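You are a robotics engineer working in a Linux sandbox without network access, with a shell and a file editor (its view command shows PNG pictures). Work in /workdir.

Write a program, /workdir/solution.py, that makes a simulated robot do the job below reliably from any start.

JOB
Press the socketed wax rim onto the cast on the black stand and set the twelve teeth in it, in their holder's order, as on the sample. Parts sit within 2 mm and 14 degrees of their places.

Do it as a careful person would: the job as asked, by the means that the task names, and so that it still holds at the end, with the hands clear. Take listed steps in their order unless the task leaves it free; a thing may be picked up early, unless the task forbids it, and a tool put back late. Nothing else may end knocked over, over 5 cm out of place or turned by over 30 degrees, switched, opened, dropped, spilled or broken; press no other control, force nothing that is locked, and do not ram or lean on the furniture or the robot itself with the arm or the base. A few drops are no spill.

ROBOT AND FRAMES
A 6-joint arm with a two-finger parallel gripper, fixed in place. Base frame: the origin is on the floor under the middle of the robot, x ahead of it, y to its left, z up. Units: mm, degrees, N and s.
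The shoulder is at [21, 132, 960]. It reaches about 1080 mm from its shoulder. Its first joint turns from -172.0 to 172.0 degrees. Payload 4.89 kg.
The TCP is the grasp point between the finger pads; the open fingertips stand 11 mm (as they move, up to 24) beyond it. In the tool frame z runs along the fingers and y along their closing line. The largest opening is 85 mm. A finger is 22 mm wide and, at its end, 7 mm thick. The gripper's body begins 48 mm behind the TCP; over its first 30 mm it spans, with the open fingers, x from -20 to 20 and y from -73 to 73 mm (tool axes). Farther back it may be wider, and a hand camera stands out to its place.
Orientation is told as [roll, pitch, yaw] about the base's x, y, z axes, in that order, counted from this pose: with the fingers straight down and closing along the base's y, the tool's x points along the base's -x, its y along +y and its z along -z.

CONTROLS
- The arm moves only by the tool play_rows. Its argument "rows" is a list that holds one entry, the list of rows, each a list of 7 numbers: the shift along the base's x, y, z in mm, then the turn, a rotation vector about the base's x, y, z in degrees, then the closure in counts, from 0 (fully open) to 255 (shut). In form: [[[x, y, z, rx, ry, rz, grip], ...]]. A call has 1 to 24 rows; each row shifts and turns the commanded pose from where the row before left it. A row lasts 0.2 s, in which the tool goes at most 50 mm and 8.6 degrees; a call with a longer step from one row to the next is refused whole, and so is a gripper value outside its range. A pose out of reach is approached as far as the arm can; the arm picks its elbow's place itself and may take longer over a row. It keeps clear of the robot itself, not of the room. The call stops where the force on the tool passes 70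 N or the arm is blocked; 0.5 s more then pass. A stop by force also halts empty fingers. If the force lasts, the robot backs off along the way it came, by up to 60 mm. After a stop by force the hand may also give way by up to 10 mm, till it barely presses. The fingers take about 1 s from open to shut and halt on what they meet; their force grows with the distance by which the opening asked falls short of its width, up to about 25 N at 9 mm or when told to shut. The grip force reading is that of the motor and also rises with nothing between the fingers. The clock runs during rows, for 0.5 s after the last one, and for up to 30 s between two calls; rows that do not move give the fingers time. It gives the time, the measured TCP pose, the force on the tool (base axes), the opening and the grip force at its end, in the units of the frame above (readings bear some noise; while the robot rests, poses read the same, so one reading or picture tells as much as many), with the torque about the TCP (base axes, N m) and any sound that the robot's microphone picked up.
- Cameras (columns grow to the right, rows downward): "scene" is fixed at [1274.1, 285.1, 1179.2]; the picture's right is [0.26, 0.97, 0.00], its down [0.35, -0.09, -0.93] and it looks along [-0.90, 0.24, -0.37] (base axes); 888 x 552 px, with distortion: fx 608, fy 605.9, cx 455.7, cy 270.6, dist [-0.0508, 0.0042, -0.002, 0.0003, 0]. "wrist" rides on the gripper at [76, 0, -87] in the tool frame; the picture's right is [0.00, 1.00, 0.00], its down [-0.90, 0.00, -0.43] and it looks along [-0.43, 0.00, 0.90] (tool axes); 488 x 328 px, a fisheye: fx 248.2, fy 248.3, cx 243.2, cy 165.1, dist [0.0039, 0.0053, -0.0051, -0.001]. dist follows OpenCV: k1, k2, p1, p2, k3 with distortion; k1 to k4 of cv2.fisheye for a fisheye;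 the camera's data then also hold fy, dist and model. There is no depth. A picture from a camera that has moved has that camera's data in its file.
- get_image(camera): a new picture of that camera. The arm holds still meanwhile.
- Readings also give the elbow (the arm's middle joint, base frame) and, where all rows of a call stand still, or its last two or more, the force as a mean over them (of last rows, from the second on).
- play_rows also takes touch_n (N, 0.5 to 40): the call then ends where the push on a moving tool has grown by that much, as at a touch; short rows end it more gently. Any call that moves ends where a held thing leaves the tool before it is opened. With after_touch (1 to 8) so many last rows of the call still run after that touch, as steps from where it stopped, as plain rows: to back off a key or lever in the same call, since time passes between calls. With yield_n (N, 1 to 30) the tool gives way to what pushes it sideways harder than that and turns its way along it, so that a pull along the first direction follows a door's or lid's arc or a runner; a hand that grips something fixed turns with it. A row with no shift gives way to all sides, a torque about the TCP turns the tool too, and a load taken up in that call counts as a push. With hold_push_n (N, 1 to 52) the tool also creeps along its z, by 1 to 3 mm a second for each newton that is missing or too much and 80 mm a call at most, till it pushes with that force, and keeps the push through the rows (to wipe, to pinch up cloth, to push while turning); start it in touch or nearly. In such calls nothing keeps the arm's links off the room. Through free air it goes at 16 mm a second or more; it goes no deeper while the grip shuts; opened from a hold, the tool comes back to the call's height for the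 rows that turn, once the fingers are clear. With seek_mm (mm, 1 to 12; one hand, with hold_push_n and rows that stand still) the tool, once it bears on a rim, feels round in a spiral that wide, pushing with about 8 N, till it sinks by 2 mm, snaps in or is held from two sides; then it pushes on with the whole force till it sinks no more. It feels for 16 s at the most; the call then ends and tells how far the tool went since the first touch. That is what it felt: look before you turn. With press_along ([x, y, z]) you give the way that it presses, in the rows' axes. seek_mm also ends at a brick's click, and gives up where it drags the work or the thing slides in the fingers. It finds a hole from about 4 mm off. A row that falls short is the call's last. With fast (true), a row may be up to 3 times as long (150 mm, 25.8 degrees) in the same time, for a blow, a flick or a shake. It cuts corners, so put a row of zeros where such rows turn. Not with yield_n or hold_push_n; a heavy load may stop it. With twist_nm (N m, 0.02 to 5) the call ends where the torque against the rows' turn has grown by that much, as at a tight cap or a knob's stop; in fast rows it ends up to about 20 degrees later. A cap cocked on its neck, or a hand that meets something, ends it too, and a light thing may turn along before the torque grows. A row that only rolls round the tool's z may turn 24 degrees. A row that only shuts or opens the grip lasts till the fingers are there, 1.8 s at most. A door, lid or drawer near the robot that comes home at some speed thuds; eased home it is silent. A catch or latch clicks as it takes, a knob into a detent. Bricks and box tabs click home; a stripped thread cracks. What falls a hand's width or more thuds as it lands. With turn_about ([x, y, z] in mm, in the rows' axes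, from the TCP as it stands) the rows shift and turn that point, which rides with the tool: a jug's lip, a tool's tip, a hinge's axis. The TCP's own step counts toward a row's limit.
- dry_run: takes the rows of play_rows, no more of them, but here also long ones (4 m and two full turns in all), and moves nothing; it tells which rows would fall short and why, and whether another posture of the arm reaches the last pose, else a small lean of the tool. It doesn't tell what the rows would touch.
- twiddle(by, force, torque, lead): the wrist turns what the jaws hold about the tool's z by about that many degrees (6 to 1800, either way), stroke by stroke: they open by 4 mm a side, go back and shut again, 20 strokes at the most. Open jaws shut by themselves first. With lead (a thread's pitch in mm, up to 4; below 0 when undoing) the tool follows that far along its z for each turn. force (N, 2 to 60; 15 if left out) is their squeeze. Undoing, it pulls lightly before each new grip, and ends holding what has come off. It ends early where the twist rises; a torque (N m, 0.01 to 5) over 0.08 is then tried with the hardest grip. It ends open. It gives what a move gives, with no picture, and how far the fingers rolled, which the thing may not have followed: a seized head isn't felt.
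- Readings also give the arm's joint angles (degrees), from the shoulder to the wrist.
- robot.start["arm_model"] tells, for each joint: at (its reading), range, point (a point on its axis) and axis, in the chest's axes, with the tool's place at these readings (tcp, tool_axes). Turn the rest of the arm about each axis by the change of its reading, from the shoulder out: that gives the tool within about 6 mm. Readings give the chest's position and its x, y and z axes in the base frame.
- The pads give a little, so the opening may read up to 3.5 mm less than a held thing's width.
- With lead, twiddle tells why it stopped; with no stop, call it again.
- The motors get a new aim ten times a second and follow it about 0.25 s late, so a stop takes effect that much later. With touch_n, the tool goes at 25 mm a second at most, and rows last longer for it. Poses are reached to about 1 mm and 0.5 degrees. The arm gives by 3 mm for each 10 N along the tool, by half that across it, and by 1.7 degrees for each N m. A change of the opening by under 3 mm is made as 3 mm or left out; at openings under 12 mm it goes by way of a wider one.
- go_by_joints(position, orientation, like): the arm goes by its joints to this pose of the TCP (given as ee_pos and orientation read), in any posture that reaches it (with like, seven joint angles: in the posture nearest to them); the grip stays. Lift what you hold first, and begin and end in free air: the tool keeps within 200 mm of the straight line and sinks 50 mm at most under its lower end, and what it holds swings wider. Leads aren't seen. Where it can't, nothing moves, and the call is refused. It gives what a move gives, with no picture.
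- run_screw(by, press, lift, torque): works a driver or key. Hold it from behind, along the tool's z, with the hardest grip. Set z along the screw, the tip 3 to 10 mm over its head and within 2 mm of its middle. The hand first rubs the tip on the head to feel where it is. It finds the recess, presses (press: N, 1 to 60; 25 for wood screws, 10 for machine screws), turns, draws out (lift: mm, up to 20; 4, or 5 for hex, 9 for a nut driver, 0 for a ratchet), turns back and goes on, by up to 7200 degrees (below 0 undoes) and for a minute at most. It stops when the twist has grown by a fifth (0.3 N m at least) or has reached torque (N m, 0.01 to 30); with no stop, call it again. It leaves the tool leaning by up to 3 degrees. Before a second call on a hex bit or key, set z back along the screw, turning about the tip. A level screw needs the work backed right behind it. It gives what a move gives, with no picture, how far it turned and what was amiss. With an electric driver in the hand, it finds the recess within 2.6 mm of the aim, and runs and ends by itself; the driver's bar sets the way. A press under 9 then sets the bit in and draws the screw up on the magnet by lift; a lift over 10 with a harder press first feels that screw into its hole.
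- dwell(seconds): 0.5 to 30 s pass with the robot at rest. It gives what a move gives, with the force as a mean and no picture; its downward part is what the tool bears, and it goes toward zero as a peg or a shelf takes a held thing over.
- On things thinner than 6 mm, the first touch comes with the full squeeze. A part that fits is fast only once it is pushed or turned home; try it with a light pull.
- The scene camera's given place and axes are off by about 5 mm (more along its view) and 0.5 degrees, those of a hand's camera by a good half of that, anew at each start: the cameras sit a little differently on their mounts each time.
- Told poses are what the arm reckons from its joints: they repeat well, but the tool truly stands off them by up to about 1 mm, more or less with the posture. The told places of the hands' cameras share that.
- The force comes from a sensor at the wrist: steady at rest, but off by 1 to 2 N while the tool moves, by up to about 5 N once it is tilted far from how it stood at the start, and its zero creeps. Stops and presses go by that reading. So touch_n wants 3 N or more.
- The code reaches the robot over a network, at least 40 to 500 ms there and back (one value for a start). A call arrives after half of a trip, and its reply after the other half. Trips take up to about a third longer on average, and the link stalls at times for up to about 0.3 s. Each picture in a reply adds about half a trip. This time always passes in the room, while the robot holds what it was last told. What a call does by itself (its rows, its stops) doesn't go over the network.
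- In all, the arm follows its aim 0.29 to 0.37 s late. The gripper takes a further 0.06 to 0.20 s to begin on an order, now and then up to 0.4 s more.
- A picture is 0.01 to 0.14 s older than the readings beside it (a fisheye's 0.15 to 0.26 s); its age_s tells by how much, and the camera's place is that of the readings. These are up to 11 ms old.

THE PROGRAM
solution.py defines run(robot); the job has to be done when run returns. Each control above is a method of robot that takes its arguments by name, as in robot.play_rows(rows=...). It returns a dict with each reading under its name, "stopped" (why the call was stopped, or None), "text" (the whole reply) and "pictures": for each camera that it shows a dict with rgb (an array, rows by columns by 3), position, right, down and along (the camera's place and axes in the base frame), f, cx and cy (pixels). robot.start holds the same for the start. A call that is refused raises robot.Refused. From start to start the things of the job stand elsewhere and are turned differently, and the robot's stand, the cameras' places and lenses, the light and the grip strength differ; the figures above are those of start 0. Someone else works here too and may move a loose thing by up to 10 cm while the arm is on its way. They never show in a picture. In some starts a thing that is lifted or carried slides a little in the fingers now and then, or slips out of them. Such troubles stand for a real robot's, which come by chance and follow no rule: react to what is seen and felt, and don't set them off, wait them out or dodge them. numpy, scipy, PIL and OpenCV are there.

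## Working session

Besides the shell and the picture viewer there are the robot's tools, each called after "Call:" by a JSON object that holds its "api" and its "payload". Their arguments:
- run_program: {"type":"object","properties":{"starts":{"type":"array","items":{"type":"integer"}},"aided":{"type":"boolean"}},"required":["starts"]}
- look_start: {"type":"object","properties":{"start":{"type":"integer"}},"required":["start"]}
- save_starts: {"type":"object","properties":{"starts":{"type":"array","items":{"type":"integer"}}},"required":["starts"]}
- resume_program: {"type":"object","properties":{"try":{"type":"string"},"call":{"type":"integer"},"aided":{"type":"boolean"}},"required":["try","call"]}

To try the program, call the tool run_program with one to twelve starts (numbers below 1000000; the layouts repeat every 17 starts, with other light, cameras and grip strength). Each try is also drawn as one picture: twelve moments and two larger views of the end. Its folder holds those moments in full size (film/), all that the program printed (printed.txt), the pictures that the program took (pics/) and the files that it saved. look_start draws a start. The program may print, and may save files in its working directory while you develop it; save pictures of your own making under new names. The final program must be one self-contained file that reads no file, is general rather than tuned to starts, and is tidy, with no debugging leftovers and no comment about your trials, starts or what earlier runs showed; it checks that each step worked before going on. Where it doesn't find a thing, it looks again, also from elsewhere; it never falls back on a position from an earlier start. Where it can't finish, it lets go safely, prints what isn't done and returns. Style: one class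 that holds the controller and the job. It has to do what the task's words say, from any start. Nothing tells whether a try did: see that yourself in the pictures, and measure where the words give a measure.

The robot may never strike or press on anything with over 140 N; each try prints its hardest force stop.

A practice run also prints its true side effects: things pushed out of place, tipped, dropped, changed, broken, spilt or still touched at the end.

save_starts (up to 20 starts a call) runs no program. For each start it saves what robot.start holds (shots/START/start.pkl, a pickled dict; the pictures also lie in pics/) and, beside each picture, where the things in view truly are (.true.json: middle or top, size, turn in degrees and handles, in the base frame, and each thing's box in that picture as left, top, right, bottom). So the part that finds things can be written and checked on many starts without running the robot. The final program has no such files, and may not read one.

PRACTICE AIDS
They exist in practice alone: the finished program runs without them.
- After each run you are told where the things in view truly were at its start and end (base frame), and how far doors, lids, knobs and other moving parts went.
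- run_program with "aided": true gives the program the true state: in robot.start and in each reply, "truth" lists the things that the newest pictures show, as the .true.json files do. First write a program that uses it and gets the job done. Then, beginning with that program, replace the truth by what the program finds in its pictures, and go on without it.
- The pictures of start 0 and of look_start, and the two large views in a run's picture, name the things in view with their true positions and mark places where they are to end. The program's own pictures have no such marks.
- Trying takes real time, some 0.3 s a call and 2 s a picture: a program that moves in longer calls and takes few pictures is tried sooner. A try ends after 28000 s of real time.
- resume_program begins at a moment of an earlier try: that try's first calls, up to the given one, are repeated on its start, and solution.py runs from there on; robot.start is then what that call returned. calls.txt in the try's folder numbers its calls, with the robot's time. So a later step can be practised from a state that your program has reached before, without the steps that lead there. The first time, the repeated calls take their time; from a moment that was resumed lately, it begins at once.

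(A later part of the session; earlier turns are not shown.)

```bash
cd /workdir && sed -n 680,1100p dev/main.py; cat dev/t1.py; cat dev/vis.py; cat dev/lay.py
```

```text
        """Look round for the tooth holder; the bench is mapped from there."""
        for radius, bearing in product((600, 700), (35, 50, 20, 70, 0)):
            self.travel(frame(yaw=bearing) @ frame((radius, 0, BENCH_HEIGHT + 310)) @ DOWN)
            holder = self.find_holder_from(self.look())
            if holder is not None:
                self.bench = holder
                return
        raise RuntimeError("the tooth holder was not found")

    def find_holder_from(self, view):
        self.bench = frame((*view.pose[:2, 3], BENCH_HEIGHT))
        return self.find_holder([view])

    def survey(self, shift=0):
        """Take pictures of the whole work place from above."""
        yaw = heading(self.bench[:3, 1])
        views = []
        for x, y in ((-210, -70), (-210, -210), (-20, -210), (170, -210), (170, -70), (-20, -60)):
            spot = place(self.bench, (x - shift, y + shift, 0))
            self.travel(self.aim(spot, yaw, 0, 90, 250), OPEN)
            views.append(self.look())
        self.white = np.median([view.white for view in views], axis=0)
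        return views

    def spot_cast(self, views):
        found = patches(self.footprint(views, "teal", 49) > 0.05, 1500, 5000)
        found = [patch.mean(0) - MAP for patch in found if np.ptp(patch, axis=0).max() < 85]
        found = [middle for middle in found if -260 < middle[1] < 50]
        if not found:
            raise RuntimeError("the cast was not found")
        return SimpleNamespace(kind="cast", pose=self.bench @ frame((*min(found, key=norm), 0)))

    def spot_rim(self, views):
        """The rim is the pink arch that has no teeth, unlike the sample."""
        yellow = cv2.blur((self.footprint(views, "yellow", 2) > 0.1).astype(np.float32), (90, 90))
        for height in (RIM_HEIGHT, SEAT_HEIGHT):
            for patch in patches(self.footprint(views, "red", height - 5) > 0.25, 1300, 3800):
                (x, y), size, _ = cv2.minAreaRect(patch.astype(np.float32))
                if 42 < min(size) and max(size) < 80 and y < MAP + 130 \
                        and yellow[int(y), int(x)] < 0.1:
                    middle = cv2.minEnclosingCircle(patch.astype(np.float32))[0]
                    middle = (middle + patch.mean(0)) / 2 - MAP
                    return SimpleNamespace(kind="rim", pose=self.bench @ frame((*middle, height)))
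        raise RuntimeError("the wax rim was not found")

    def ivory(self, view):
        """A mask of the pixels that may show a tooth."""
        relief = cv2.morphologyEx(view.tooth, cv2.MORPH_TOPHAT, np.ones((61, 61), np.uint8))
        tinted = (view.yellow > 0.075) | ((view.light > 225) & (view.yellow > 0.02))
        return (tinted & (view.yellow < 0.38) & (abs(view.red - 0.07) < 0.16)
                & (relief > 0.45 * view.tooth) & (relief > 50)
                & (self.hidden(view, self.seated.values()) == 0))

    def spot_teeth(self, views):
        """Renew the list of loose teeth from ivory specks whose rays meet."""
        origins, sights, owners = [], [], []
        for i, view in enumerate(views):
            for patch in patches(self.ivory(view), 6, 450):
                if np.ptp(patch, axis=0).max() < 30:
                    origin, sight = self.rays(view, patch.mean(0))
                    origins.append(origin)
                    sights.append(sight)
                    owners.append(i)
        if not owners:
            self.loose = []
            return
        origins, sights, owners = np.array(origins), np.array(sights), np.array(owners)
        across = np.eye(3) - sights[:, :, None] * sights[:, None]

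        def meet(rays):
            return np.linalg.solve(across[rays].sum(0) + 1e-9 * np.eye(3),
                                   np.einsum("nij,nj->i", across[rays], origins[rays]))

        meetings = []
        for pair in combinations(range(len(owners)), 2):
            point = meet(list(pair))
            near_stand = norm(point[:2] - self.cast.pose[:2, 3]) < 46
            if -3 < point[2] - self.bench[2, 3] < (80 if near_stand else 27):
                miss = norm(np.einsum("nij,nj->ni", across, point - origins), axis=1)
                rays = np.flatnonzero(miss < 3.5)
                meetings.append((np.sum(miss[rays] - 7), rays))
        free, teeth = np.ones(len(owners), bool), []
        for _, rays in sorted(meetings, key=lambda meeting: meeting[0]):
            rays = rays[free[rays]]
            if len(set(owners[rays])) < 2:
                continue
            free[rays] = False
            point = meet(rays)
            if self.above(point, self.ground) > -8 and all(
                    norm(point - self.middle(tooth)) > 8 for tooth in teeth):
                known = [tooth for tooth in self.loose if norm(point - self.middle(tooth)) < 4]
                teeth.append(known[0] if known else
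                             SimpleNamespace(kind=None, pose=frame(point - 8 * UP)))
        self.loose = teeth

    @staticmethod
    def middle(tooth):
        return place(tooth.pose, 8 * UP)

    def viewpoint(self, point, taken, styles):
        """The best free pose to see a point from, unlike the bearings taken."""
        options = []
        last = self.posture(self.tool).last
        for (rank, style), yaw in product(enumerate(styles), range(0, 360, 15)):
            pose = self.aim(point, yaw, *style)
            apart = min([abs(wrap(2 * (yaw - other))) / 2 + abs(wrap(yaw - other)) / 9
                         for other in taken] + [65])
            arm = self.posture(pose)
            cost = 14 * rank - apart + abs(arm.last - last) / 15 + abs(arm.last) / 30
            options.append((cost, yaw, pose))
        for _, yaw, pose in sorted(options, key=lambda option: option[0]):
            sight = unit((pose @ self.eye)[:3, 3] - point)
            line = point - 3 * UP + np.arange(12, 75, 3)[:, None] * sight
            if (self.reaches(pose, 15) and self.above(line, self.maps[-1]).min() > 0
                    and self.room(pose, OPEN, self.maps[-1]) > 9):
                return yaw, pose
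        raise RuntimeError("there is no free place to look from")

    def look_at(self, point, taken, styles=((42, 45, 75), (40, 48, 100), (25, 60, 125), (0, 80, 165))):
        yaw, pose = self.viewpoint(point, taken, styles)
        taken.append(yaw)
        self.travel(pose, OPEN)
        return self.look()

    def tangent_planes(self, view, point):
        """Planes of sight that touch the ivory patch seen near a point."""
        scale = self.focal[0] / norm(point - (view.pose @ self.eye)[:3, 3])
        found = patches(cv2.morphologyEx(self.ivory(view).astype(np.uint8), cv2.MORPH_OPEN,
                                         disc(1)), 18 * scale ** 2, 230 * scale ** 2)
        aimed = self.project(view, point)
        patch = min(found, key=lambda pixels: norm(pixels.mean(0) - aimed), default=None)
        if patch is None or norm(patch.mean(0) - aimed) > 11 * scale:
            return None
        a, b, share, normals = silhouette([patch], 1)
        pixels = patch[a] * (1 - share) + patch[b] * share
        miss, weight = find_edges(view.tooth, pixels, normals, 2.5)
        pixels += normals * (miss * (weight > 0))[:, None]
        outward = ring(0, 1, 1)[:, :2]
        touch = pixels[np.argmax(pixels @ outward.T, axis=0)]
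        origin, sight = self.rays(view, touch)
        planes = unit(np.cross(sight, self.rays(view, touch + outward[:, ::-1] * (1, -1))[1]))
        return np.c_[planes, planes @ (origin - point)]

    def guesses(self, planes, point, kinds):
        """Standing and lying teeth that fit between the planes, best first."""
        normals, offsets = planes[:, :3], planes[:, 3]
        found = []
        for kind in kinds:
            flat = 98 if "incisor" in kind else 80
            for pitch, roll, span in ((0, 0, 180), (80, 0, 360), (0, flat, 360)):
                for yaw in range(0, span, 10):
                    pose = frame(point, yaw, pitch, roll) @ frame(-8 * UP)
                    gaps = offsets - ((place(pose, corners(kind)) - point) @ normals.T).max(0)
                    miss = np.zeros(len(gaps))
                    for _ in range(3):
                        weighted = normals.T / (1 + (miss / 0.5) ** 2)
                        shift = np.linalg.solve(weighted @ normals + 0.01 * np.eye(3),
                                                weighted @ gaps)
                        miss = gaps - normals @ shift
                    found.append(SimpleNamespace(kind=kind, pose=moved(pose, shift),
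                                                 misfit=np.log1p((miss / 0.4) ** 2).mean()))
        return self.distinct(found, 7)

    @staticmethod
    def distinct(guesses, count):
        kept = []
        for guess in sorted(guesses, key=lambda guess: guess.misfit):
            if len(kept) < count and all(guess.kind != other.kind
                                         or tooth_angle(guess.pose, other.pose) > 35
                                         for other in kept):
                kept.append(guess)
        return kept

    def recognise(self, views, point, kinds):
        """The two best explanations of the tooth that is seen near a point."""
        planes = [self.tangent_planes(view, point) for view in views]
        planes = [found for found in planes if found is not None]
        if len(planes) < 2:
            return []
        guesses = self.guesses(np.vstack(planes), point, kinds)
        for guess in guesses:
            lean = 0.5 if tilt(guess.pose) < 45 else 4
            guess.misfit = self.fit(guess, views, (2, 2, 2, lean, lean, 15))
        return self.distinct(guesses, 2)

    def inspect(self, tooth):
        """Look at a tooth from several sides until its kind and pose are plain."""
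        self.chart(without=tooth)
        point, taken, views, best = self.middle(tooth), [], [], []
        for count in range(1, 7):
            views.append(self.look_at(point, taken))
            if count < 3:
                continue
            best = self.recognise(views, point, TEETH)
            if not best:
                if count > 3:
                    break
                continue
            point = self.middle(best[0])
            if best[0].misfit < 0.3 and best[-1].misfit > 1.15 * best[0].misfit + 0.02:
                break
        if best and best[0].misfit < 0.5:
            tooth.kind, tooth.pose = best[0].kind, best[0].pose
        else:
            self.forget(tooth)

    def forget(self, tooth):
        self.loose = [other for other in self.loose if other is not tooth]

    def measure(self, thing, count, calibrate=False):
        """Measure the cast or the rim from above and from several sides."""
        self.chart()
        point = place(thing.pose, (0, 0, 58 if thing.kind == "cast" else 3))
        taken = []
        views = [self.look_at(point, taken, ((0, 82, 140), (0, 82, 175), (15, 68, 160)))]
        self.find_yaw(thing, views[0])
        point[:2] = thing.pose[:2, 3]
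        if calibrate:
            yaw = taken[0] + 180
            poses = [self.aim(point, yaw + d, 0, 82, 140) for d in (0, 25, -25, 50, -50, 90, -90)]
            for pose in [pose for pose in poses if self.reaches(pose)][:1]:
                self.travel(pose)
                views.append(self.look())
        while len(views) < count:
            views.append(self.look_at(point, taken, ((35, 46, 95), (25, 56, 125), (0, 80, 175))))
        if self.fit(thing, views, LEVEL, 24, calibrate=calibrate) > 0.55:
            raise RuntimeError(f"the {thing.kind} could not be measured")

    def confirm(self, thing, spread=SLIDING):
        """Check with one picture that a thing is where it was, and refine that."""
        before = thing.pose
        if (self.fit(thing, [self.look()], spread, 6) > 0.62
                or norm(thing.pose[:3, 3] - before[:3, 3]) > 3):
            thing.pose = before
            raise RuntimeError(f"the {thing.kind} is not where it was")

    def take_stock(self, shift=0):
        """Find everything anew."""
        first = self.cast is None
        views = self.survey(shift)
        if self.rim_fast:
            self.find_seated_rim(views)
        else:
            self.cast, self.rim = self.spot_cast(views), self.spot_rim(views)
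            self.map_ground(views)
            if norm(self.rim.pose[:2, 3] - self.cast.pose[:2, 3]) > 40:
                self.measure(self.cast, 5, calibrate=first)
                self.bench[2, 3] = self.cast.pose[2, 3]
                self.rim = self.spot_rim(views)
        self.map_ground(views)
        self.spot_teeth(views)
        self.chart()

    def find_seated_rim(self, views):
        found = patches(self.footprint(views, "colour", SEAT_HEIGHT - 10) > 0.1, 2200, 5500)
        middles = [place(self.bench, (*(patch.mean(0) - MAP), SEAT_HEIGHT)) for patch in found]
        if middles:
            middle = min(middles, key=lambda point: norm(point - self.rim.pose[:3, 3]))
            if 6 < norm(middle - self.rim.pose[:3, 3]) < 120:
                self.rim.pose[:3, 3] = middle
        self.cast.pose = moved(self.rim.pose, -SEAT_HEIGHT * UP)
        self.measure(self.rim, 3)
        self.cast.pose = moved(self.rim.pose, -SEAT_HEIGHT * UP)

    # ----------------------------------------------------------- handling

    def take(self, thing, grasp):
        """Pick a thing up, and see how it sits in the fingers."""
        relative = inv(thing.pose) @ grasp.pose
        self.travel(moved(grasp.pose, 20 * UP), grasp.opening)
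        self.confirm(thing, SLIDING if thing is self.rim else (*SLIDING[:5], 0.5))
        goal = thing.pose @ relative
        self.trim(moved(goal, 14 * UP))
        if self.glide(moved(goal, 2 * UP), 3, touch_n=3):
            self.trim(moved(goal, 2 * UP))
            self.feel_down(self.tool[2, 3] - goal[2, 3] + (4 if grasp.low else 0))
        if self.tool[2, 3] > goal[2, 3] + 1.8:
            raise RuntimeError(f"the fingers met something beside the {thing.kind}")
        self.jaws(grasp.width - (3.4 if thing is self.rim else 4.2))
        self.held, self.hold = thing, inv(self.tool) @ thing.pose
        self.hold[1, 3] -= (inv(self.tool) @ goal)[1, 3]
        self.gripped = self.state["grip_width"]
        if not -2.6 < self.gripped - grasp.width < 1.5:
            raise RuntimeError(f"the {thing.kind} was not gripped as planned")
        self.rise(20)
        self.check_hold(self.look())

    def check_hold(self, view):
        """Measure the held thing in the fingers."""
        thing = self.held
        spread = (2, 1, 2, 3, 3, 3) if thing is self.rim else (1, 0.5, 0.1, 3, 2, 0.5)
        if self.state["grip_width"] < self.gripped - 2.5:
            self.held = None
            raise RuntimeError(f"the {thing.kind} slipped out of the fingers")
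        if self.fit(thing, [view], spread, 8, self.tool[:3, :3]) > 0.62:
            raise RuntimeError(f"the {thing.kind} does not sit well in the fingers")
        self.hold = inv(self.tool) @ thing.pose

    def let_go(self, gap=4):
        self.held = None
        self.jaws(self.state["grip_width"] + gap)
        self.rise(22)

    def set_down(self, pose):
        """Put the held thing down on a free place."""
        goal = pose @ inv(self.hold)
        self.travel(moved(goal, 12 * UP))
        self.feel_down(16, 1.5)
        self.let_go(6)

    # ------------------------------------------------------------ the rim

    def rim_grasp(self, seat):
        """A grip on the rim's wall: squeezed across the arch it would crack."""
        options = []
        for angle, flip in product((1.12, -1.12, 0.9, -0.9), (0, 180)):
            (point,), (out,) = arch(np.array([angle]))
            relative = frame(point + (TIP - 5) * UP, heading(out) + 90 + flip) @ DOWN
            pose = self.rim.pose @ relative
            free = sum(self.room(pose, 20, heights) > 1 for heights in self.maps)
            if free and self.reaches(pose, 25) and self.reaches(seat @ relative, 30):
                turns = sum(abs(self.posture(p).last) for p in (pose, seat @ relative))
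                options.append((turns / 400 - free - abs(angle), pose))
        if not options:
            raise RuntimeError("there is no room to grip the rim")
        pose = min(options, key=lambda option: option[0])[1]
        return SimpleNamespace(pose=pose, opening=20, width=12, low=False)

    def lay_rim(self, seat):
        self.chart(without=self.rim)
        self.take(self.rim, self.rim_grasp(seat))
        goal = seat @ inv(self.hold)
        self.travel(moved(goal, 35 * UP - 70 * goal[:3, 0]))
        self.confirm(self.cast)
        seat = moved(self.cast.pose, SEAT_HEIGHT * UP)
        self.travel(moved(seat @ inv(self.hold), 20 * UP))
        self.check_hold(self.look())
        self.trim(moved(seat @ inv(self.hold), 11 * UP))
        self.feel_down(15)
        self.let_go(7)

    def press_rim(self):
        """Press on both sides of the arch, harder and harder, till it snaps."""
        poses = [self.rim.pose @ frame((0, 1, TIP), yaw) @ DOWN for yaw in (90, -90)]
        self.travel(moved(min(poses, key=lambda pose: abs(self.posture(pose).last)), 10 * UP), 33)
        if not self.feel_down(16, 1.5):
            raise RuntimeError("the rim was not felt on the cast")
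        for force in (10, 16, 22, 29, 36, 43, 50):
            done = self.snapped
            self.play([self.row()] * 8, hold_push_n=force)
            if done:
                break
        self.play([self.row(4 * UP)] * int(force / 8 + 1))
        self.rise(20)

    def rim_holds(self):
        """Try the rim with a light pull."""
        grasp = self.rim_grasp(self.rim.pose)
        self.travel(moved(grasp.pose, 12 * UP), grasp.opening)
        self.trim(grasp.pose)
        self.jaws(grasp.width - 3.4)
        before = self.tool[2, 3]
        self.play([self.row(0.5 * UP)] * 4 + [self.row()] * 2, touch_n=3)
        lifted = self.tool[2, 3] - before
        self.play([self.row(-lifted * UP)])
        self.let_go(7)
        return lifted < 1

    def seat_rim(self):
        seat = moved(self.cast.pose, SEAT_HEIGHT * UP)
        self.measure(self.rim, 3)
        self.snapped = False
        if norm(self.rim.pose[:3, 3] - seat[:3, 3]) > 3:
            self.lay_rim(seat)
            self.measure(self.rim, 2)
        seat = moved(self.cast.pose, SEAT_HEIGHT * UP)
        if norm(self.rim.pose[:3, 3] - seat[:3, 3]) > 4 or norm(turn_between(self.rim.pose, seat)) > 7:
            raise RuntimeError("the rim does not lie on the ridge")
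        self.press_rim()
        self.measure(self.rim, 7, calibrate=True)
        self.chart(without=self.rim)
        if not self.snapped and not self.rim_holds():
            raise RuntimeError("the rim did not go home")
        self.rim_fast = True
        self.cast.pose = moved(self.rim.pose, -SEAT_HEIGHT * UP)
        self.bench[2, 3] = self.cast.pose[2, 3]

    # ---------------------------------------------------------- the teeth

    def grasp(self, tooth, axis, offset, slant=0, lean=0):
        """A grip that closes along an axis of the tooth, if there is room.

        The offset is the tooth's place along the pads' end; the slant turns
        the tool about the closing line and the lean tips it toward the robot.
        """
        standing = tilt(tooth.pose) < 45
        closing = tooth.pose[:3, :3] @ axis
        if abs(closing[2]) > 0.5:
            return None
        contact = place(tooth.pose, (10 if slant and "incisor" in tooth.kind else 9) * UP)
        depth, least = (3.3, -0.8) if standing else (4.5, 1.3)
        pose = frame(contact - depth * UP, heading(closing) - 90, slant) @ DOWN \
            @ frame((-offset, 0, -TIP))
        if standing and tilt(tooth.pose) > 3:
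            pose = moved(pose, turn=swing(UP, tooth.pose[:3, 2]), about=contact)
        pose = moved(pose, turn=lean * unit(np.cross(contact - self.base, UP)), about=contact)
        if not self.reaches(pose, 22):
            return None
        width = np.ptp(corners(tooth.kind) @ axis)
        options = []
        for (risk, heights), gap in product(zip((3, 1, 0), self.maps), (7, 4)):
            lift = max(0, 0.3 - self.room(pose, width + gap, heights))
            if depth - lift >= least:
                options.append(SimpleNamespace(
                    pose=moved(pose, lift * UP), opening=width + gap, width=width,
                    low=not standing and lift > 0, cost=risk + (gap < 7) + 1.5 * lift + lean))
        return min(options, key=lambda option: option.cost, default=None)

    def plan_setting(self, tooth, index):
        """Grip a standing tooth so that the pads overhang empty sockets only."""
        options = []
from main import *
import pickle,time,sys
np.set_printoptions(suppress=True,precision=2,linewidth=170)
ims=[]
for s in (18,20,25,27,28):
    st=pickle.load(open(f'../shots/{s%17}/start.pkl','rb'));D=DentureSetter(SimpleNamespace(start=st))
    L=pickle.load(open(f'../runs/014_start{s}/log.pkl','rb'));t0=time.time()
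    def dev(d): D.state=d['read'];return D.develop(d['pic']['rgb'].astype(np.float32),D.tool,85)
    V=[dev(d) for d in L[:8]]
    T={(t['name'],tuple(t['centre'])):t for d in L for t in d['truth']};N={t['name']:t for t in T.values()}
    h=D.find_holder_from(V[1]);print(s,'holder',None if h is None else h[:3,3],N['tooth holder']['centre'])
    D.bench=frame((*N['tooth holder']['centre'][:2],780),-45)@frame((0,6,0)) if h is None else h
    D.white=np.median([v.white for v in V[2:]],0);V+=[dev(d) for d in L[8:]]
    D.cast=D.spot_cast(V[2:8]);D.rim=D.spot_rim(V[2:8]);print(D.cast.pose[:3,3],D.rim.pose[:3,3])
    e0=D.eye.copy()
    D.find_yaw(D.cast,V[8]);m=D.fit(D.cast,V[8:13],LEVEL,24,calibrate=True);print('cast',round(m,2),D.cast.pose[:3,3],heading(D.cast.pose[:3,0]).round(1),N['cast stand']['centre'],N['cast stand']['yaw'],D.eye[:3,3],turn_between(e0,D.eye))
    D.bench[2,3]=D.cast.pose[2,3];D.rim=D.spot_rim(V[2:8]);p=D.rim.pose[:3,3]
    D.find_yaw(D.rim,V[14]);m=D.fit(D.rim,V[13:16],LEVEL,24);print('rim',round(m,2),p,D.rim.pose[:3,3],heading(D.rim.pose[:3,0]).round(1),N['socketed wax rim']['centre'],N['socketed wax rim']['yaw'])
    D.map_ground(V[2:8]);D.spot_teeth(V[2:8]);D.chart()
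    C=np.array([t['centre'] for t in T.values() if t['name'].endswith('tooth')])
    print(len(D.loose),np.array([norm(C-D.middle(t),axis=1).min() for t in D.loose]),time.time()-t0)
    ims.append(cv2.applyColorMap((D.maps[0][850:330:-1,200:900]*4).clip(0,255).astype(np.uint8),cv2.COLORMAP_JET))
ims.append(cv2.resize(np.dstack([D.ivory(V[4]).astype(np.uint8)*255]*3),(700,520)))
cv2.imwrite('../v/a.png',cv2.resize(np.vstack([np.hstack(ims[:3]),np.hstack(ims[3:])]),None,fx=.8,fy=.8))
import cv2,numpy as np,pickle
from base import *
F=np.array([248.2,248.3]);C=np.array([243.2,165.1]);D=np.array([0.0039,0.0053,-0.0051,-0.001])
def pix(q):
    r=np.hypot(q[...,0],q[...,1])+1e-9; t=np.arctan2(r,q[...,2]); t2=t*t
    return q[...,:2]*(t*(1+t2*(D[0]+t2*(D[1]+t2*(D[2]+t2*D[3]))))/r)[...,None]*F+C
def ray(u):
    m=(u-C)/F; r=np.linalg.norm(m,axis=-1)+1e-9; t=r.copy()
    for _ in range(4):
        t2=t*t; t=r/(1+t2*(D[0]+t2*(D[1]+t2*(D[2]+t2*D[3]))))
    return np.concatenate([m*(np.sin(t)/r)[...,None],np.cos(t)[...,None]],-1)
def cam(pic): return np.array(pic['position']),np.array([pic['right'],pic['down'],pic['along']]).T
def proj(pic,P):
    p,R=cam(pic); return pix((P-p)@R)
def crop(pic,c,half=11,S=10):
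    p,R=cam(pic); d=c-p; d/=np.linalg.norm(d); r=np.cross(d,[0,0,1.]); r/=np.linalg.norm(r); dn=np.cross(d,r)
    g=np.arange(-half,half,1/S); u,v=np.meshgrid(g,g)
    m=proj(pic,c+u[...,None]*r+v[...,None]*dn).astype(np.float32)
    return cv2.remap(pic['rgb'][:,:,::-1].copy(),m,None,cv2.INTER_CUBIC)
def sheet(rows,name,w=None):
    if w: rows=[rows[i:i+w] for i in range(0,len(rows),w)]
    n=max(map(len,rows)); z=np.zeros_like(rows[0][0])
    cv2.imwrite('/workdir/v/'+name+'.png',np.vstack([np.hstack(list(r)+[z]*(n-len(r))) for r in rows]))
def txt(im,t,y=12): cv2.putText(im,str(t),(2,y),0,.42,(0,255,255)); return im
A0=np.radians(25.5)
MR=np.array([[0,1,0],[-np.cos(A0),0,-np.sin(A0)],[-np.sin(A0),0,np.cos(A0)]]).T
def camR(pic):
    p,R=cam(pic); u,_,v=np.linalg.svd(R); return p,u@v
def rv(v): return Rot.from_rotvec(np.radians(v)).as_matrix()
def search(img,u,n,rad,pol=1):
    s=np.arange(-rad-1,rad+1.01,.25)
    m=(u[:,None]+n[:,None]*s[None,:,None]).astype(np.float32)
    pr=cv2.remap(img,m,None,cv2.INTER_CUBIC,borderMode=cv2.BORDER_REPLICATE)
    g=pr[:,6:]-pr[:,:-6]; s=s[3:-3]
    g=np.linalg.norm(g,axis=2) if g.ndim==3 else g*pol
    k=np.argmax(g[:,1:-1],1)+1; i=np.arange(len(u))
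    a,b,c=g[i,k-1],g[i,k],g[i,k+1]
    ok=(b>=a)&(b>=c)&(b>0)&(u[:,0]>5)&(u[:,0]<482)&(u[:,1]>5)&(u[:,1]<322)
    off=s[k]+.25*np.clip(.5*(a-c)/np.minimum(a-2*b+c,-1e-6),-1,1)
    return u+n*off[:,None],b*ok
np.set_printoptions(suppress=True,linewidth=170)
def outline(U,step=1.5):
    """U: list of projected vertex arrays -> (i,j,t,n) in concatenated indexing"""
    out=[];base=0;H=[]
    for u in U:
        h=cv2.convexHull(u.astype(np.float32),returnPoints=False)[:,0]
        e=u[np.roll(h,-1)]-u[h];l=np.linalg.norm(e,axis=1)+1e-9;n=np.c_[e[:,1],-e[:,0]]/l[:,None]
        c=np.r_[0,np.cumsum(l)];s=np.arange(step/2,c[-1],step);k=np.searchsorted(c,s)-1;t=(s-c[k])/l[k]
        out.append((h[k]+base,np.roll(h,-1)[k]+base,t,n[k],u[h[k]]+e[k]*t[:,None]));H.append((n,(n*u[h]).sum(1)));base+=len(u)
    R=[]
    for a,o in enumerate(out):
        keep=np.ones(len(o[0]),bool)
        for b,(n,d) in enumerate(H):
            if a!=b: keep&=(o[4]@n.T-d).max(1)>(.05 if b<a else -.05)
        R.append([x[keep] for x in o])
    return [np.concatenate(x) for x in zip(*R)]
def balance(rgb):
    x=rgb.astype(np.float32);s=x[40:200:2,100:390:2].reshape(-1,3);l=s.mean(1)
    m=(np.ptp(s,axis=1)<.25*l)&(l>25)&(l<170)
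    return x/np.median(s[m]/l[m,None],0)
def ivory(rgb,k=2.5):
    x=balance(rgb);return x.mean(2)+k*(np.minimum(x[...,0],x[...,1])-x[...,2])
from vis import *
import json
def things(s):
    T={}
    for c in ('scene','wrist'):
        for t in json.load(open(f'../shots/{s}/pics/000_{c}.true.json'))['things']: T[(t['name'],tuple(t['centre']))]=t
    return list(T.values())
if __name__=='__main__':
  im=np.full((1000,1500,3),255,np.uint8)
  for s in range(17):
    T=things(s);N={t['name']:t for t in T}
    st=pickle.load(open(f'../shots/{s}/start.pkl','rb'))
    h=np.array(N['tooth holder']['centre'][:2]) if 'tooth holder' in N else np.array(N['sample denture']['centre'][:2])-[25,-188] if 'sample denture' in N else None
    print(s,h,st['ee_pos'],st['chest position'],len([t for t in T if t['name'].endswith('tooth')]),[(n[:8],(rz(45)[:2,:2]@(np.array(t['centre'][:2])-h)).round()) for n,t in N.items() if 'tooth' not in n and h is not None])
    if h is None: continue
    for t in T:
        q=rz(45)[:2,:2]@(np.array(t['centre'][:2])-h);u=(int(750+2*q[0]),int(400-2*q[1]))
        if t['name'].endswith('tooth'): cv2.circle(im,u,6,(0,0,255) if t['tilt']>30 else (0,0,0),-1)
        elif 'holder' in t['name']: cv2.rectangle(im,(750-268,400-46),(750+268,400+46),(0,0,200))
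        else: cv2.circle(im,u,int(max(t.get('size',[60,60])[:2])),{'cast':(200,200,0),'sock':(200,0,255)}.get(t['name'][:4],(0,150,0)))
  cv2.imwrite('../v/a.png',im)
```

```bash
cd /workdir && sed -n 1100,1320p dev/main.py; cat dev/base.py | head -60; cat dev/ba2.py
```

```text
        options = []
        for side, offset in product((1, -1), (8.3, -8.3)):
            grasp = self.grasp(tooth, np.array([0, side, 0]), offset)
            goal = socket_pose(index) @ (HALF_TURN if side * offset > 0 else np.eye(4))
            if grasp and self.reaches(self.rim.pose @ goal @ inv(tooth.pose) @ grasp.pose, 20):
                options.append((grasp.cost + 2.5 * (offset < 0), grasp, goal))
        return min(options, key=lambda option: option[0], default=None)

    def plan_raising(self, tooth):
        """Grip a lying tooth aslant, so as to stand it up on the rim.

        It goes into the wide last socket or onto the flat end behind that;
        there the pads' lower corners can hang down beside the wall.
        """
        last = socket_pose(len(SOCKETS) - 1)
        rests = [(8, frame((-24.8, 22, 0), yaw)) for yaw in range(10, 360, 30)]
        if tooth.kind != "molar":
            rests += [(0, last @ frame(yaw=yaw)) for yaw in range(0, 360, 90)]
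        options = []
        for axis, slant in product(ring(0, 1, 1)[::8], (-45, -38, 38, 45, 52, 58)):
            grasp = self.grasp(tooth, axis, -11 * np.sign(slant), slant)
            if not grasp or grasp.pose[:3, 2] @ tooth.pose[:3, 2] > 0:
                continue
            for cost, goal in rests:
                pose = self.rim.pose @ goal @ inv(tooth.pose) @ grasp.pose
                if self.reaches(pose, 20):
                    short = max(0, -self.room(pose, grasp.width + 4, self.maps[0]))
                    roomy = self.room(moved(pose, 9 * UP), grasp.width + 4, self.maps[-1]) > -short
                    if roomy and short <= -0.85 * goal[2, 3]:
                        options.append((grasp.cost + cost + short + abs(slant) / 30, grasp, goal))
        return min(options, key=lambda option: option[0], default=None)

    def plan(self, tooth, index):
        return self.plan_setting(tooth, index) if tilt(tooth.pose) < 45 else self.plan_raising(tooth)

    def free_places(self, count=4):
        """The most open places on the bench, in front of the holder."""
        space = cv2.distanceTransform((self.maps[0] < 1).astype(np.uint8), cv2.DIST_L2, 3)
        places = [(x, y) for x in range(-300, 101, 20) for y in range(-160, -59, 20)]
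        stand = self.cells(self.cast.pose[:3, 3]) - MAP
        places.sort(key=lambda p: norm(p - stand) / 20 - min(space[p[1] + MAP, p[0] + MAP], 70))
        return [place(self.bench, (x, y, 0)) for x, y in places[:3 * count:3]]

    @staticmethod
    def resting(thing, spot, yaw=0):
        """The thing's pose when it is turned and put down on a spot."""
        pose = moved(thing.pose, turn=yaw * UP)
        points = place(pose, corners(thing.kind))
        return moved(pose, spot - (*points[:, :2].mean(0), points[:, 2].min()))

    def move_to_open(self, tooth, index):
        """Carry a tooth that is hard to get at to a place where it is easy."""
        axes = [*ring(0, 1, 1)[::8], UP, -UP]
        grasps = []
        for axis, offset, lean in product(axes, (0, 8, -8), (0, 4, 8, 14, 22)):
            grasp = self.grasp(tooth, axis, offset, lean=lean)
            if grasp:
                grasp.cost += 4 * abs(axis[2]) + abs(offset - 3) / 10
                grasps.append(grasp)
        grasps.sort(key=lambda grasp: grasp.cost)
        yaws = sorted(range(-150, 181, 30), key=abs)
        for grasp, spot, yaw in product(grasps[:3], self.free_places(), yaws):
            there = SimpleNamespace(kind=tooth.kind, pose=self.resting(tooth, spot, yaw))
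            pose = there.pose @ inv(tooth.pose) @ grasp.pose
            if (self.reaches(pose, 22) and self.room(pose, grasp.opening, self.maps[-1]) > -2
                    and self.plan(there, index)):
                self.take(tooth, grasp)
                self.set_down(there.pose)
                self.inspect(tooth)
                return
        raise RuntimeError(f"there is no room to grip the {tooth.kind}")

    def line_up(self, goal):
        """Bring the held tooth to a pose in the rim's frame, by eye.

        The arm shifts in steps of about a mm, so the last bit is made by
        tipping the tool, which swings the peg by much less.
        """
        for _ in range(7):
            view = self.look()
            self.check_hold(view)
            if self.fit(self.rim, [view], SLIDING, 6) > 0.7:
                raise RuntimeError("the rim is not where it was")
            peg, wanted = self.held.pose, self.rim.pose @ goal
            shift, turn = wanted[:3, 3] - peg[:3, 3], turn_between(peg, wanted)
            if norm(turn) > 3.5:
                self.glide(moved(self.tool, shift, turn, peg[:3, 3]), 4, touch_n=3)
            elif norm(shift[:2]) > 0.8 or abs(shift[2]) > 1:
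                self.glide(moved(self.tool, shift), 4, touch_n=3)
            elif norm(shift[:2]) > 0.17:
                drop = self.tool[2, 3] - peg[2, 3]
                self.play([self.row(turn=np.degrees(np.cross(shift, UP) / drop)), self.row()])
            else:
                return

    def lower(self, goal):
        """Lower the held tooth to a pose in the rim's frame and let it go."""
        hover = moved(goal, (2 - goal[2, 3]) * UP)
        self.travel(moved(self.rim.pose @ hover @ inv(self.hold), 13 * UP))
        for dx, dy in ((0, 0), (0, 0), (0.4, 0), (-0.4, 0), (0, 0.4), (0, -0.4), (0.9, 0), (-0.9, 0)):
            self.line_up(hover @ frame((dx, dy, 0)))
            rim_top = self.rim.pose[2, 3]
            self.feel_down(self.held.pose[2, 3] - rim_top - goal[2, 3] + 2.5, 0.7)
            sunk = rim_top - self.held.pose[2, 3]
            if sunk > -goal[2, 3] - 2.5 or self.tool[2, 2] > -0.9:
                self.let_go()
                return
            self.play([self.row(3 * UP), self.row()])
        raise RuntimeError(f"the {self.held.kind} did not go into its socket")

    def sits_well(self, tooth, index):
        """Look at a tooth from two sides: is it down in its socket?"""
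        self.chart(without=tooth)
        taken = []
        seat = self.rim.pose @ socket_pose(index)
        views = [self.look_at(place(seat, 12 * UP), taken) for _ in range(2)]
        self.fit(self.rim, views, SLIDING, 6)
        tooth.pose = seat = self.rim.pose @ socket_pose(index)
        misfit = self.fit(tooth, views, (1, 1, 2, 4, 4, 3), 4)
        return (misfit < 0.55 and norm(self.middle(tooth) - place(seat, 8 * UP)) < 1.5
                and tooth_angle(tooth.pose, seat) < 11)

    def choose(self, index):
        """The handiest loose tooth for a socket, and the plan for it, if any."""
        kind = SOCKETS[index][0]
        for tooth in sorted(self.loose, key=lambda tooth: self.cells(tooth.pose[:3, 3])[0]):
            if tooth.kind is None:
                self.inspect(tooth)
        options = []
        for tooth in self.loose:
            if tooth.kind == kind:
                self.chart(without=tooth)
                plan = self.plan(tooth, index)
                cost = plan[0] if plan else 30
                options.append((cost - 40 * (tilt(tooth.pose) > 45) - tooth.pose[2, 3] * 1.5,
                                tooth, plan))
        if not options:
            raise RuntimeError(f"no loose {kind} was found")
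        return min(options, key=lambda option: option[0])[1:]

    def set_tooth(self, index):
        for _ in range(6):
            tooth, plan = self.choose(index)
            self.chart(without=tooth)
            self.busy = tooth
            if plan is None:
                self.move_to_open(tooth, index)
                continue
            _, grasp, goal = plan
            standing = tilt(tooth.pose) < 45
            self.take(tooth, grasp)
            self.lower(goal)
            if standing:
                self.seated[index] = tooth
                if self.sits_well(tooth, index):
                    self.forget(tooth)
                    return
                del self.seated[index]
                break
            self.measure_raised(tooth, goal)
        raise RuntimeError(f"the {SOCKETS[index][0]} does not sit in its socket")

    def measure_raised(self, tooth, goal):
        taken = []
        tooth.pose = self.rim.pose @ goal
        views = [self.look_at(place(tooth.pose, 11 * UP), taken) for _ in range(3)]
        self.fit(tooth, views, FREE, 12)
        if self.fit(tooth, views, FREE) > 0.45:
            raise RuntimeError(f"the {tooth.kind} did not stay upright")

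    # ------------------------------------------------------------ the job

    def free_hand(self):
        """Put down what is held, and lift the hand clear."""
        thing = self.held
        if thing and self.state["grip_width"] > self.opening + 1.5:
            if self.above(place(thing.pose, corners(thing.kind)), self.ground).min() > 3:
                self.rise(15)
                self.set_down(self.resting(thing, self.free_places()[0]))
                return
        self.let_go()

    def attempt(self, step, *arguments, tries=4):
        """Run a step; after a mishap take stock and try it again."""
        for count in range(tries):
            self.busy = None
            try:
                if count or self.cast is None:
                    self.take_stock(shift=(0, 0, 35, -35)[count % 4])
                step(*arguments)
                return True
            except (RuntimeError, self.robot.Refused) as trouble:
                print(f"Trouble: {trouble}.")
                self.free_hand()
                self.forget(self.busy)
        return False

    def run(self):
        try:
            self.find_bench()
            if self.attempt(self.seat_rim):
                for index in range(len(SOCKETS)):
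                    self.attempt(self.set_tooth, index)
            self.chart()
            self.travel(self.aim(self.bench[:3, 3] - 150 * self.bench[:3, 1],
                                 heading(self.bench[:3, 1]), 0, 90, 280), OPEN)
        except (RuntimeError, self.robot.Refused) as trouble:
            print(f"Gave up: {trouble}.")
        missing = [] if self.rim_fast else ["the rim"]
        missing += [f"tooth {n}" for i, n in enumerate(NUMBERS) if i not in self.seated]
        print("Not done: " + ", ".join(missing) if missing else "The rim and all teeth are set.")


def run(robot):
    DentureSetter(robot).run()
import numpy as np, pickle, time
from scipy.spatial.transform import Rotation as Rot
R0=np.diag([-1.,1,-1])
CAM=np.array([76.,0,-87])
def rz(a): return Rot.from_euler('z',a,degrees=True).as_matrix()
def ry(a): return Rot.from_euler('y',a,degrees=True).as_matrix()
def rx(a): return Rot.from_euler('x',a,degrees=True).as_matrix()
def wrap(a): return (a+180)%360-180
class Arm:
    def __init__(s,robot):
        s.r=robot; s.last=robot.start; s.grip=0; s.log=[]
        s.sync()
    def meas(s):
        return np.array(s.last['ee_pos'],float), Rot.from_euler('xyz',s.last['orientation'],degrees=True).as_matrix()@R0
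    def sync(s): s.p,s.R=s.meas()
    def play(s,rows,**k):
        for i in range(0,len(rows),24):
            s.last=s.r.play_rows(rows=[[list(map(float,r[:6]))+[int(r[6])] for r in rows[i:i+24]]],**k)
            if s.last['stopped']:
                print('STOP',s.last['stopped']); s.sync(); return False
        return True
    def yaw_of(s,R):
        y=R[:,1]; return np.degrees(np.arctan2(-y[0],y[1]))
    def move(s,p,R=None,v=45,w=8,settle=0,q=None,**k):
        p=np.array(p,float); R=s.R if R is None else R
        j=s.last['joint angles']; s.sync()
        y0=s.yaw_of(s.R); y1=s.yaw_of(R)
        az=np.degrees(np.arctan2(p[1],p[0]))-np.degrees(np.arcsin(138/np.hypot(p[0]-60,p[1])))+3
        cur=j[0]-j[6]; y0=cur+wrap(y0-cur)
        if q is not None: az=q[0]-q[5]
        elif abs(wrap(y1-y0))<3: az=y0
        y1=az+wrap(y1-az)
        T0=rz(-y0)@s.R; T1=rz(-y1)@R
        dv=Rot.from_matrix(T1@T0.T).as_rotvec()
        n=int(max(1,np.ceil(np.linalg.norm(p-s.p)/v),np.ceil(np.hypot(y1-y0,np.degrees(np.linalg.norm(dv)))/w)))
        rows=[];Rp=s.R
        for i in range(1,n+1):
            t=i/n; Ri=rz(y0+(y1-y0)*t)@Rot.from_rotvec(dv*t).as_matrix()@T0
            rows.append([*((p-s.p)/n),*Rot.from_matrix(Ri@Rp.T).as_rotvec(degrees=True),s.grip]); Rp=Ri
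        rows+=[[0]*6+[s.grip]]*settle
        s.p,s.R=p,R
        return s.play(rows,**k)
    def setgrip(s,g,n=1):
        s.grip=g; s.play([[0]*6+[g]]*n)
    def shot(s,tag,cam='wrist'):
        r=s.r.get_image(camera=cam)
        d={k:v for k,v in r.items() if k!='pictures'}
        d['pic']=dict(r['pictures'][cam]); d['tag']=tag; d['read']={k:v for k,v in s.last.items() if k not in ('pictures','truth')}; d['cmd']=(s.p.copy(),s.R.copy())
        s.log.append(d); return d
    def save(s): pickle.dump(s.log,open('log.pkl','wb'))

class Kin:
    def __init__(s,start):
        m=start['arm_model']; k=[0,1,3,4,5,6]
        s.at=np.array(m['at'])[k]; s.rng=np.array(m['range'])[k]
        o=np.array(start['chest position'])
        s.pt=np.array(m['point'])[k]+o; s.ax=np.array(m['axis'])[k]; s.ax/=np.linalg.norm(s.ax,axis=1)[:,None]
        s.tcp=np.array(m['tcp'])+o; s.R=np.array(m['tool_axes']).T
    def fk(s,q):
        Rs=Rot.from_rotvec(s.ax*np.radians(q-s.at)[:,None]).as_matrix()
from vis import *
from scipy.optimize import least_squares
import sys
TH=np.linspace(0,2*np.pi,32,endpoint=False)
def ring(z,a,b,n):
    c,s=np.cos(TH),np.sin(TH);r=(abs(c)**n+abs(s)**n)**(-1/n)
    return np.c_[a*c*r,b*s*r,z+0*c]
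# peg a,b,taper ; n ; cusp ; lean x, lean y, shift x, shift y ; z0,z1 ; a.. b..
FR=np.array([0,.15,.35,.55,.72,.88,1])
INIT={'large cheek tooth':[3.5,3,0,3,1.2,0,0,0,0,4,11.5,4,4.7,5.1,5.1,4.9,4.5,4,4.3,5,5.5,5.4,5,4.4,3.8],
'small cheek tooth':[1.8,2.8,0,3,1.5,0,0,0,0,4,12.3,2.6,3,3.4,3.5,3.3,2.9,2.4,3.7,4.2,4.5,4.4,4.1,3.6,3.1],
'pointed tooth':[1.9,2.3,0,3,0,0,0,0,0,4,16,2.8,3.3,3.7,3.8,3.3,2,.6,3.3,3.9,3.9,3.4,2.6,1.6,.5],
'narrow front tooth':[1.7,1.4,0,3,0,0,0,0,0,4,14,2.3,2.7,3,3.2,3.3,3.3,3,2.4,2.8,2.6,2.2,1.7,1.1,.5],
'wide front tooth':[2.5,1.7,0,3,0,0,0,0,0,4,16,3,3.6,4,4.2,4.3,4.3,4,2.7,3.1,3,2.5,1.9,1.2,.5]}
def shape(k,s):
    peg=np.vstack([ring(0,s[0],s[1],7),ring(s[9]+.3,s[0]+s[2],s[1]+s[2],7)])
    R=[ring(s[9]+(s[10]-s[9])*f,a,b,s[3])+[s[5]*f+s[7],s[6]*f+s[8],0] for f,a,b in zip(FR,s[11:18],s[18:25])]
    u=ring(0,1,1,s[3])
    parts=[peg,np.vstack(R)]
    if k.startswith('large'):
        w=abs(np.sin(2*TH))**2;top=R[-1]+np.c_[0*w,0*w,s[4]*w]
        parts+=[np.vstack([top[m],R[-2][m],[[0,0,s[10]-1]]]) for m in [np.arange(8*i,8*i+9)%32 for i in range(4)]]
    if k.startswith('small'):
        w=u[:,1]**2;top=R[-1]+np.c_[0*w,0*w,s[4]*w]
        parts+=[np.vstack([top[m],R[-2][m]]) for m in [np.arange(16*i,16*i+17)%32 for i in range(2)]]
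    return parts
V=[];OB={};HE={}
for s in (12,1):
    HE[s]=np.zeros(6)
    for d in pickle.load(open(f'../runs/007_start{s}/log.pkl','rb'))[1:]:
        t=d['tag'][0];key=(s,tuple(t['centre']))
        OB.setdefault(key,np.array([*t['centre'][:2],t['foot_top_z'][0],t['yaw']]))
        V.append(dict(s=s,key=key,k=t['name'],f=ivory(d['pic']['rgb']),cam=camR(d['pic']),dv=np.zeros(3),pic=d['pic']))
OB0={k:v.copy() for k,v in OB.items()};SH={k:np.array(v,float) for k,v in INIT.items()}
def pr(v,P):
    o=OB[v['key']];he=HE[v['s']];p,R=v['cam']
    return pix((P@rz(o[3]).T+o[:3]-p-v['dv']-R@he[:3])@R@rv(he[3:]))
for it in range(22):
    blocks=[(h,np.zeros(6),np.array([3,3,3,.3,.3,.3])) for h in HE.values()]+[(OB[k],OB0[k],np.array([1,1,1,.5])) for k in OB]
    sg=np.ones(25)*(1 if it>3 else 1e-4); sg[5:9]=.5 if (it>8 and len(sys.argv)>1) else 1e-4
    blocks+=[(SH[k],np.array(INIT[k]),sg) for k in SH]+[(v['dv'],np.zeros(3),np.ones(3)*.04) for v in V]
    at={};n=0
    for b in blocks: at[id(b[0])]=n;n+=len(b[0])
    A=np.zeros((n,n));g=np.zeros(n);rs=[]
    for v in V:
        parts=shape(v['k'],SH[v['k']]);i,j,t,nn,u=outline([pr(v,p) for p in parts])
        if it<2:
            sh=np.stack(np.meshgrid(np.arange(-22,23),np.arange(-22,23)),-1).reshape(-1,1,2)
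            f=lambda k:cv2.remap(v['f'],(u+sh+k*nn).astype(np.float32),None,1)
            u=u+sh[np.argmax(np.clip(f(-2.5)-f(2.5),-40,40).sum(1))]
        q,w=search(v['f'],u,nn,3 if it<8 else 2,-1);w=np.clip(w/25,0,1)*(w>5)
        def res(P=None):
            P=np.vstack(shape(v['k'],SH[v['k']])) if P is None else P
            return ((pr(v,P[i]*(1-t[:,None])+P[j]*t[:,None])-q)*nn).sum(1)
        P=np.vstack(parts);r=res(P);J=[];ix=[]
        for b in (HE[v['s']],OB[v['key']],v['dv'],SH[v['k']]):
            for m in range(len(b)):
                b[m]+=1e-3;J.append((res(None if len(b)>6 else P)-r)/1e-3);b[m]-=1e-3;ix.append(at[id(b)]+m)
        J=np.array(J);ww=w/(1+(r/(.5 if it>5 else 2))**2)/.3**2
        A[np.ix_(ix,ix)]+=(J*ww)@J.T;g[ix]+=J@(ww*r);rs.append(r[w>.5]);v['u'],v['q']=u,q
    for b,b0,sg in blocks:
        k=at[id(b)]+np.arange(len(b));A[k,k]+=1/sg**2;g[k]+=(b-b0)/sg**2
    dx=-np.linalg.solve(A+np.eye(n)*20,g)
    for b,_,_ in blocks: b+=dx[at[id(b)]:at[id(b)]+len(b)]
    print(it,np.sqrt(np.mean(np.concatenate(rs)**2)).round(3),end='; ')
print(HE)
for k in OB: print(k,(OB[k]-OB0[k]).round(2))
for k in SH: s=SH[k].round(2);print(k,s[:5],s[5:9],s[9:11],s[11:18],s[18:])
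pickle.dump(SH,open('sh.pkl','wb'))
ims=[]
for v in V:
    c=v['u'].mean(0).round().astype(int)-45
    im=cv2.resize(cv2.getRectSubPix(v['pic']['rgb'][:,:,::-1].copy(),(91,91),tuple(map(float,c+45))),None,fx=3,fy=3,interpolation=cv2.INTER_CUBIC)
    for u in v['u']: im[tuple(np.clip(np.round((u-c)*3+1).astype(int)[::-1],0,272))]=(0,0,255)
    ims.append(im)
sheet(ims[::2],'a',7)
```

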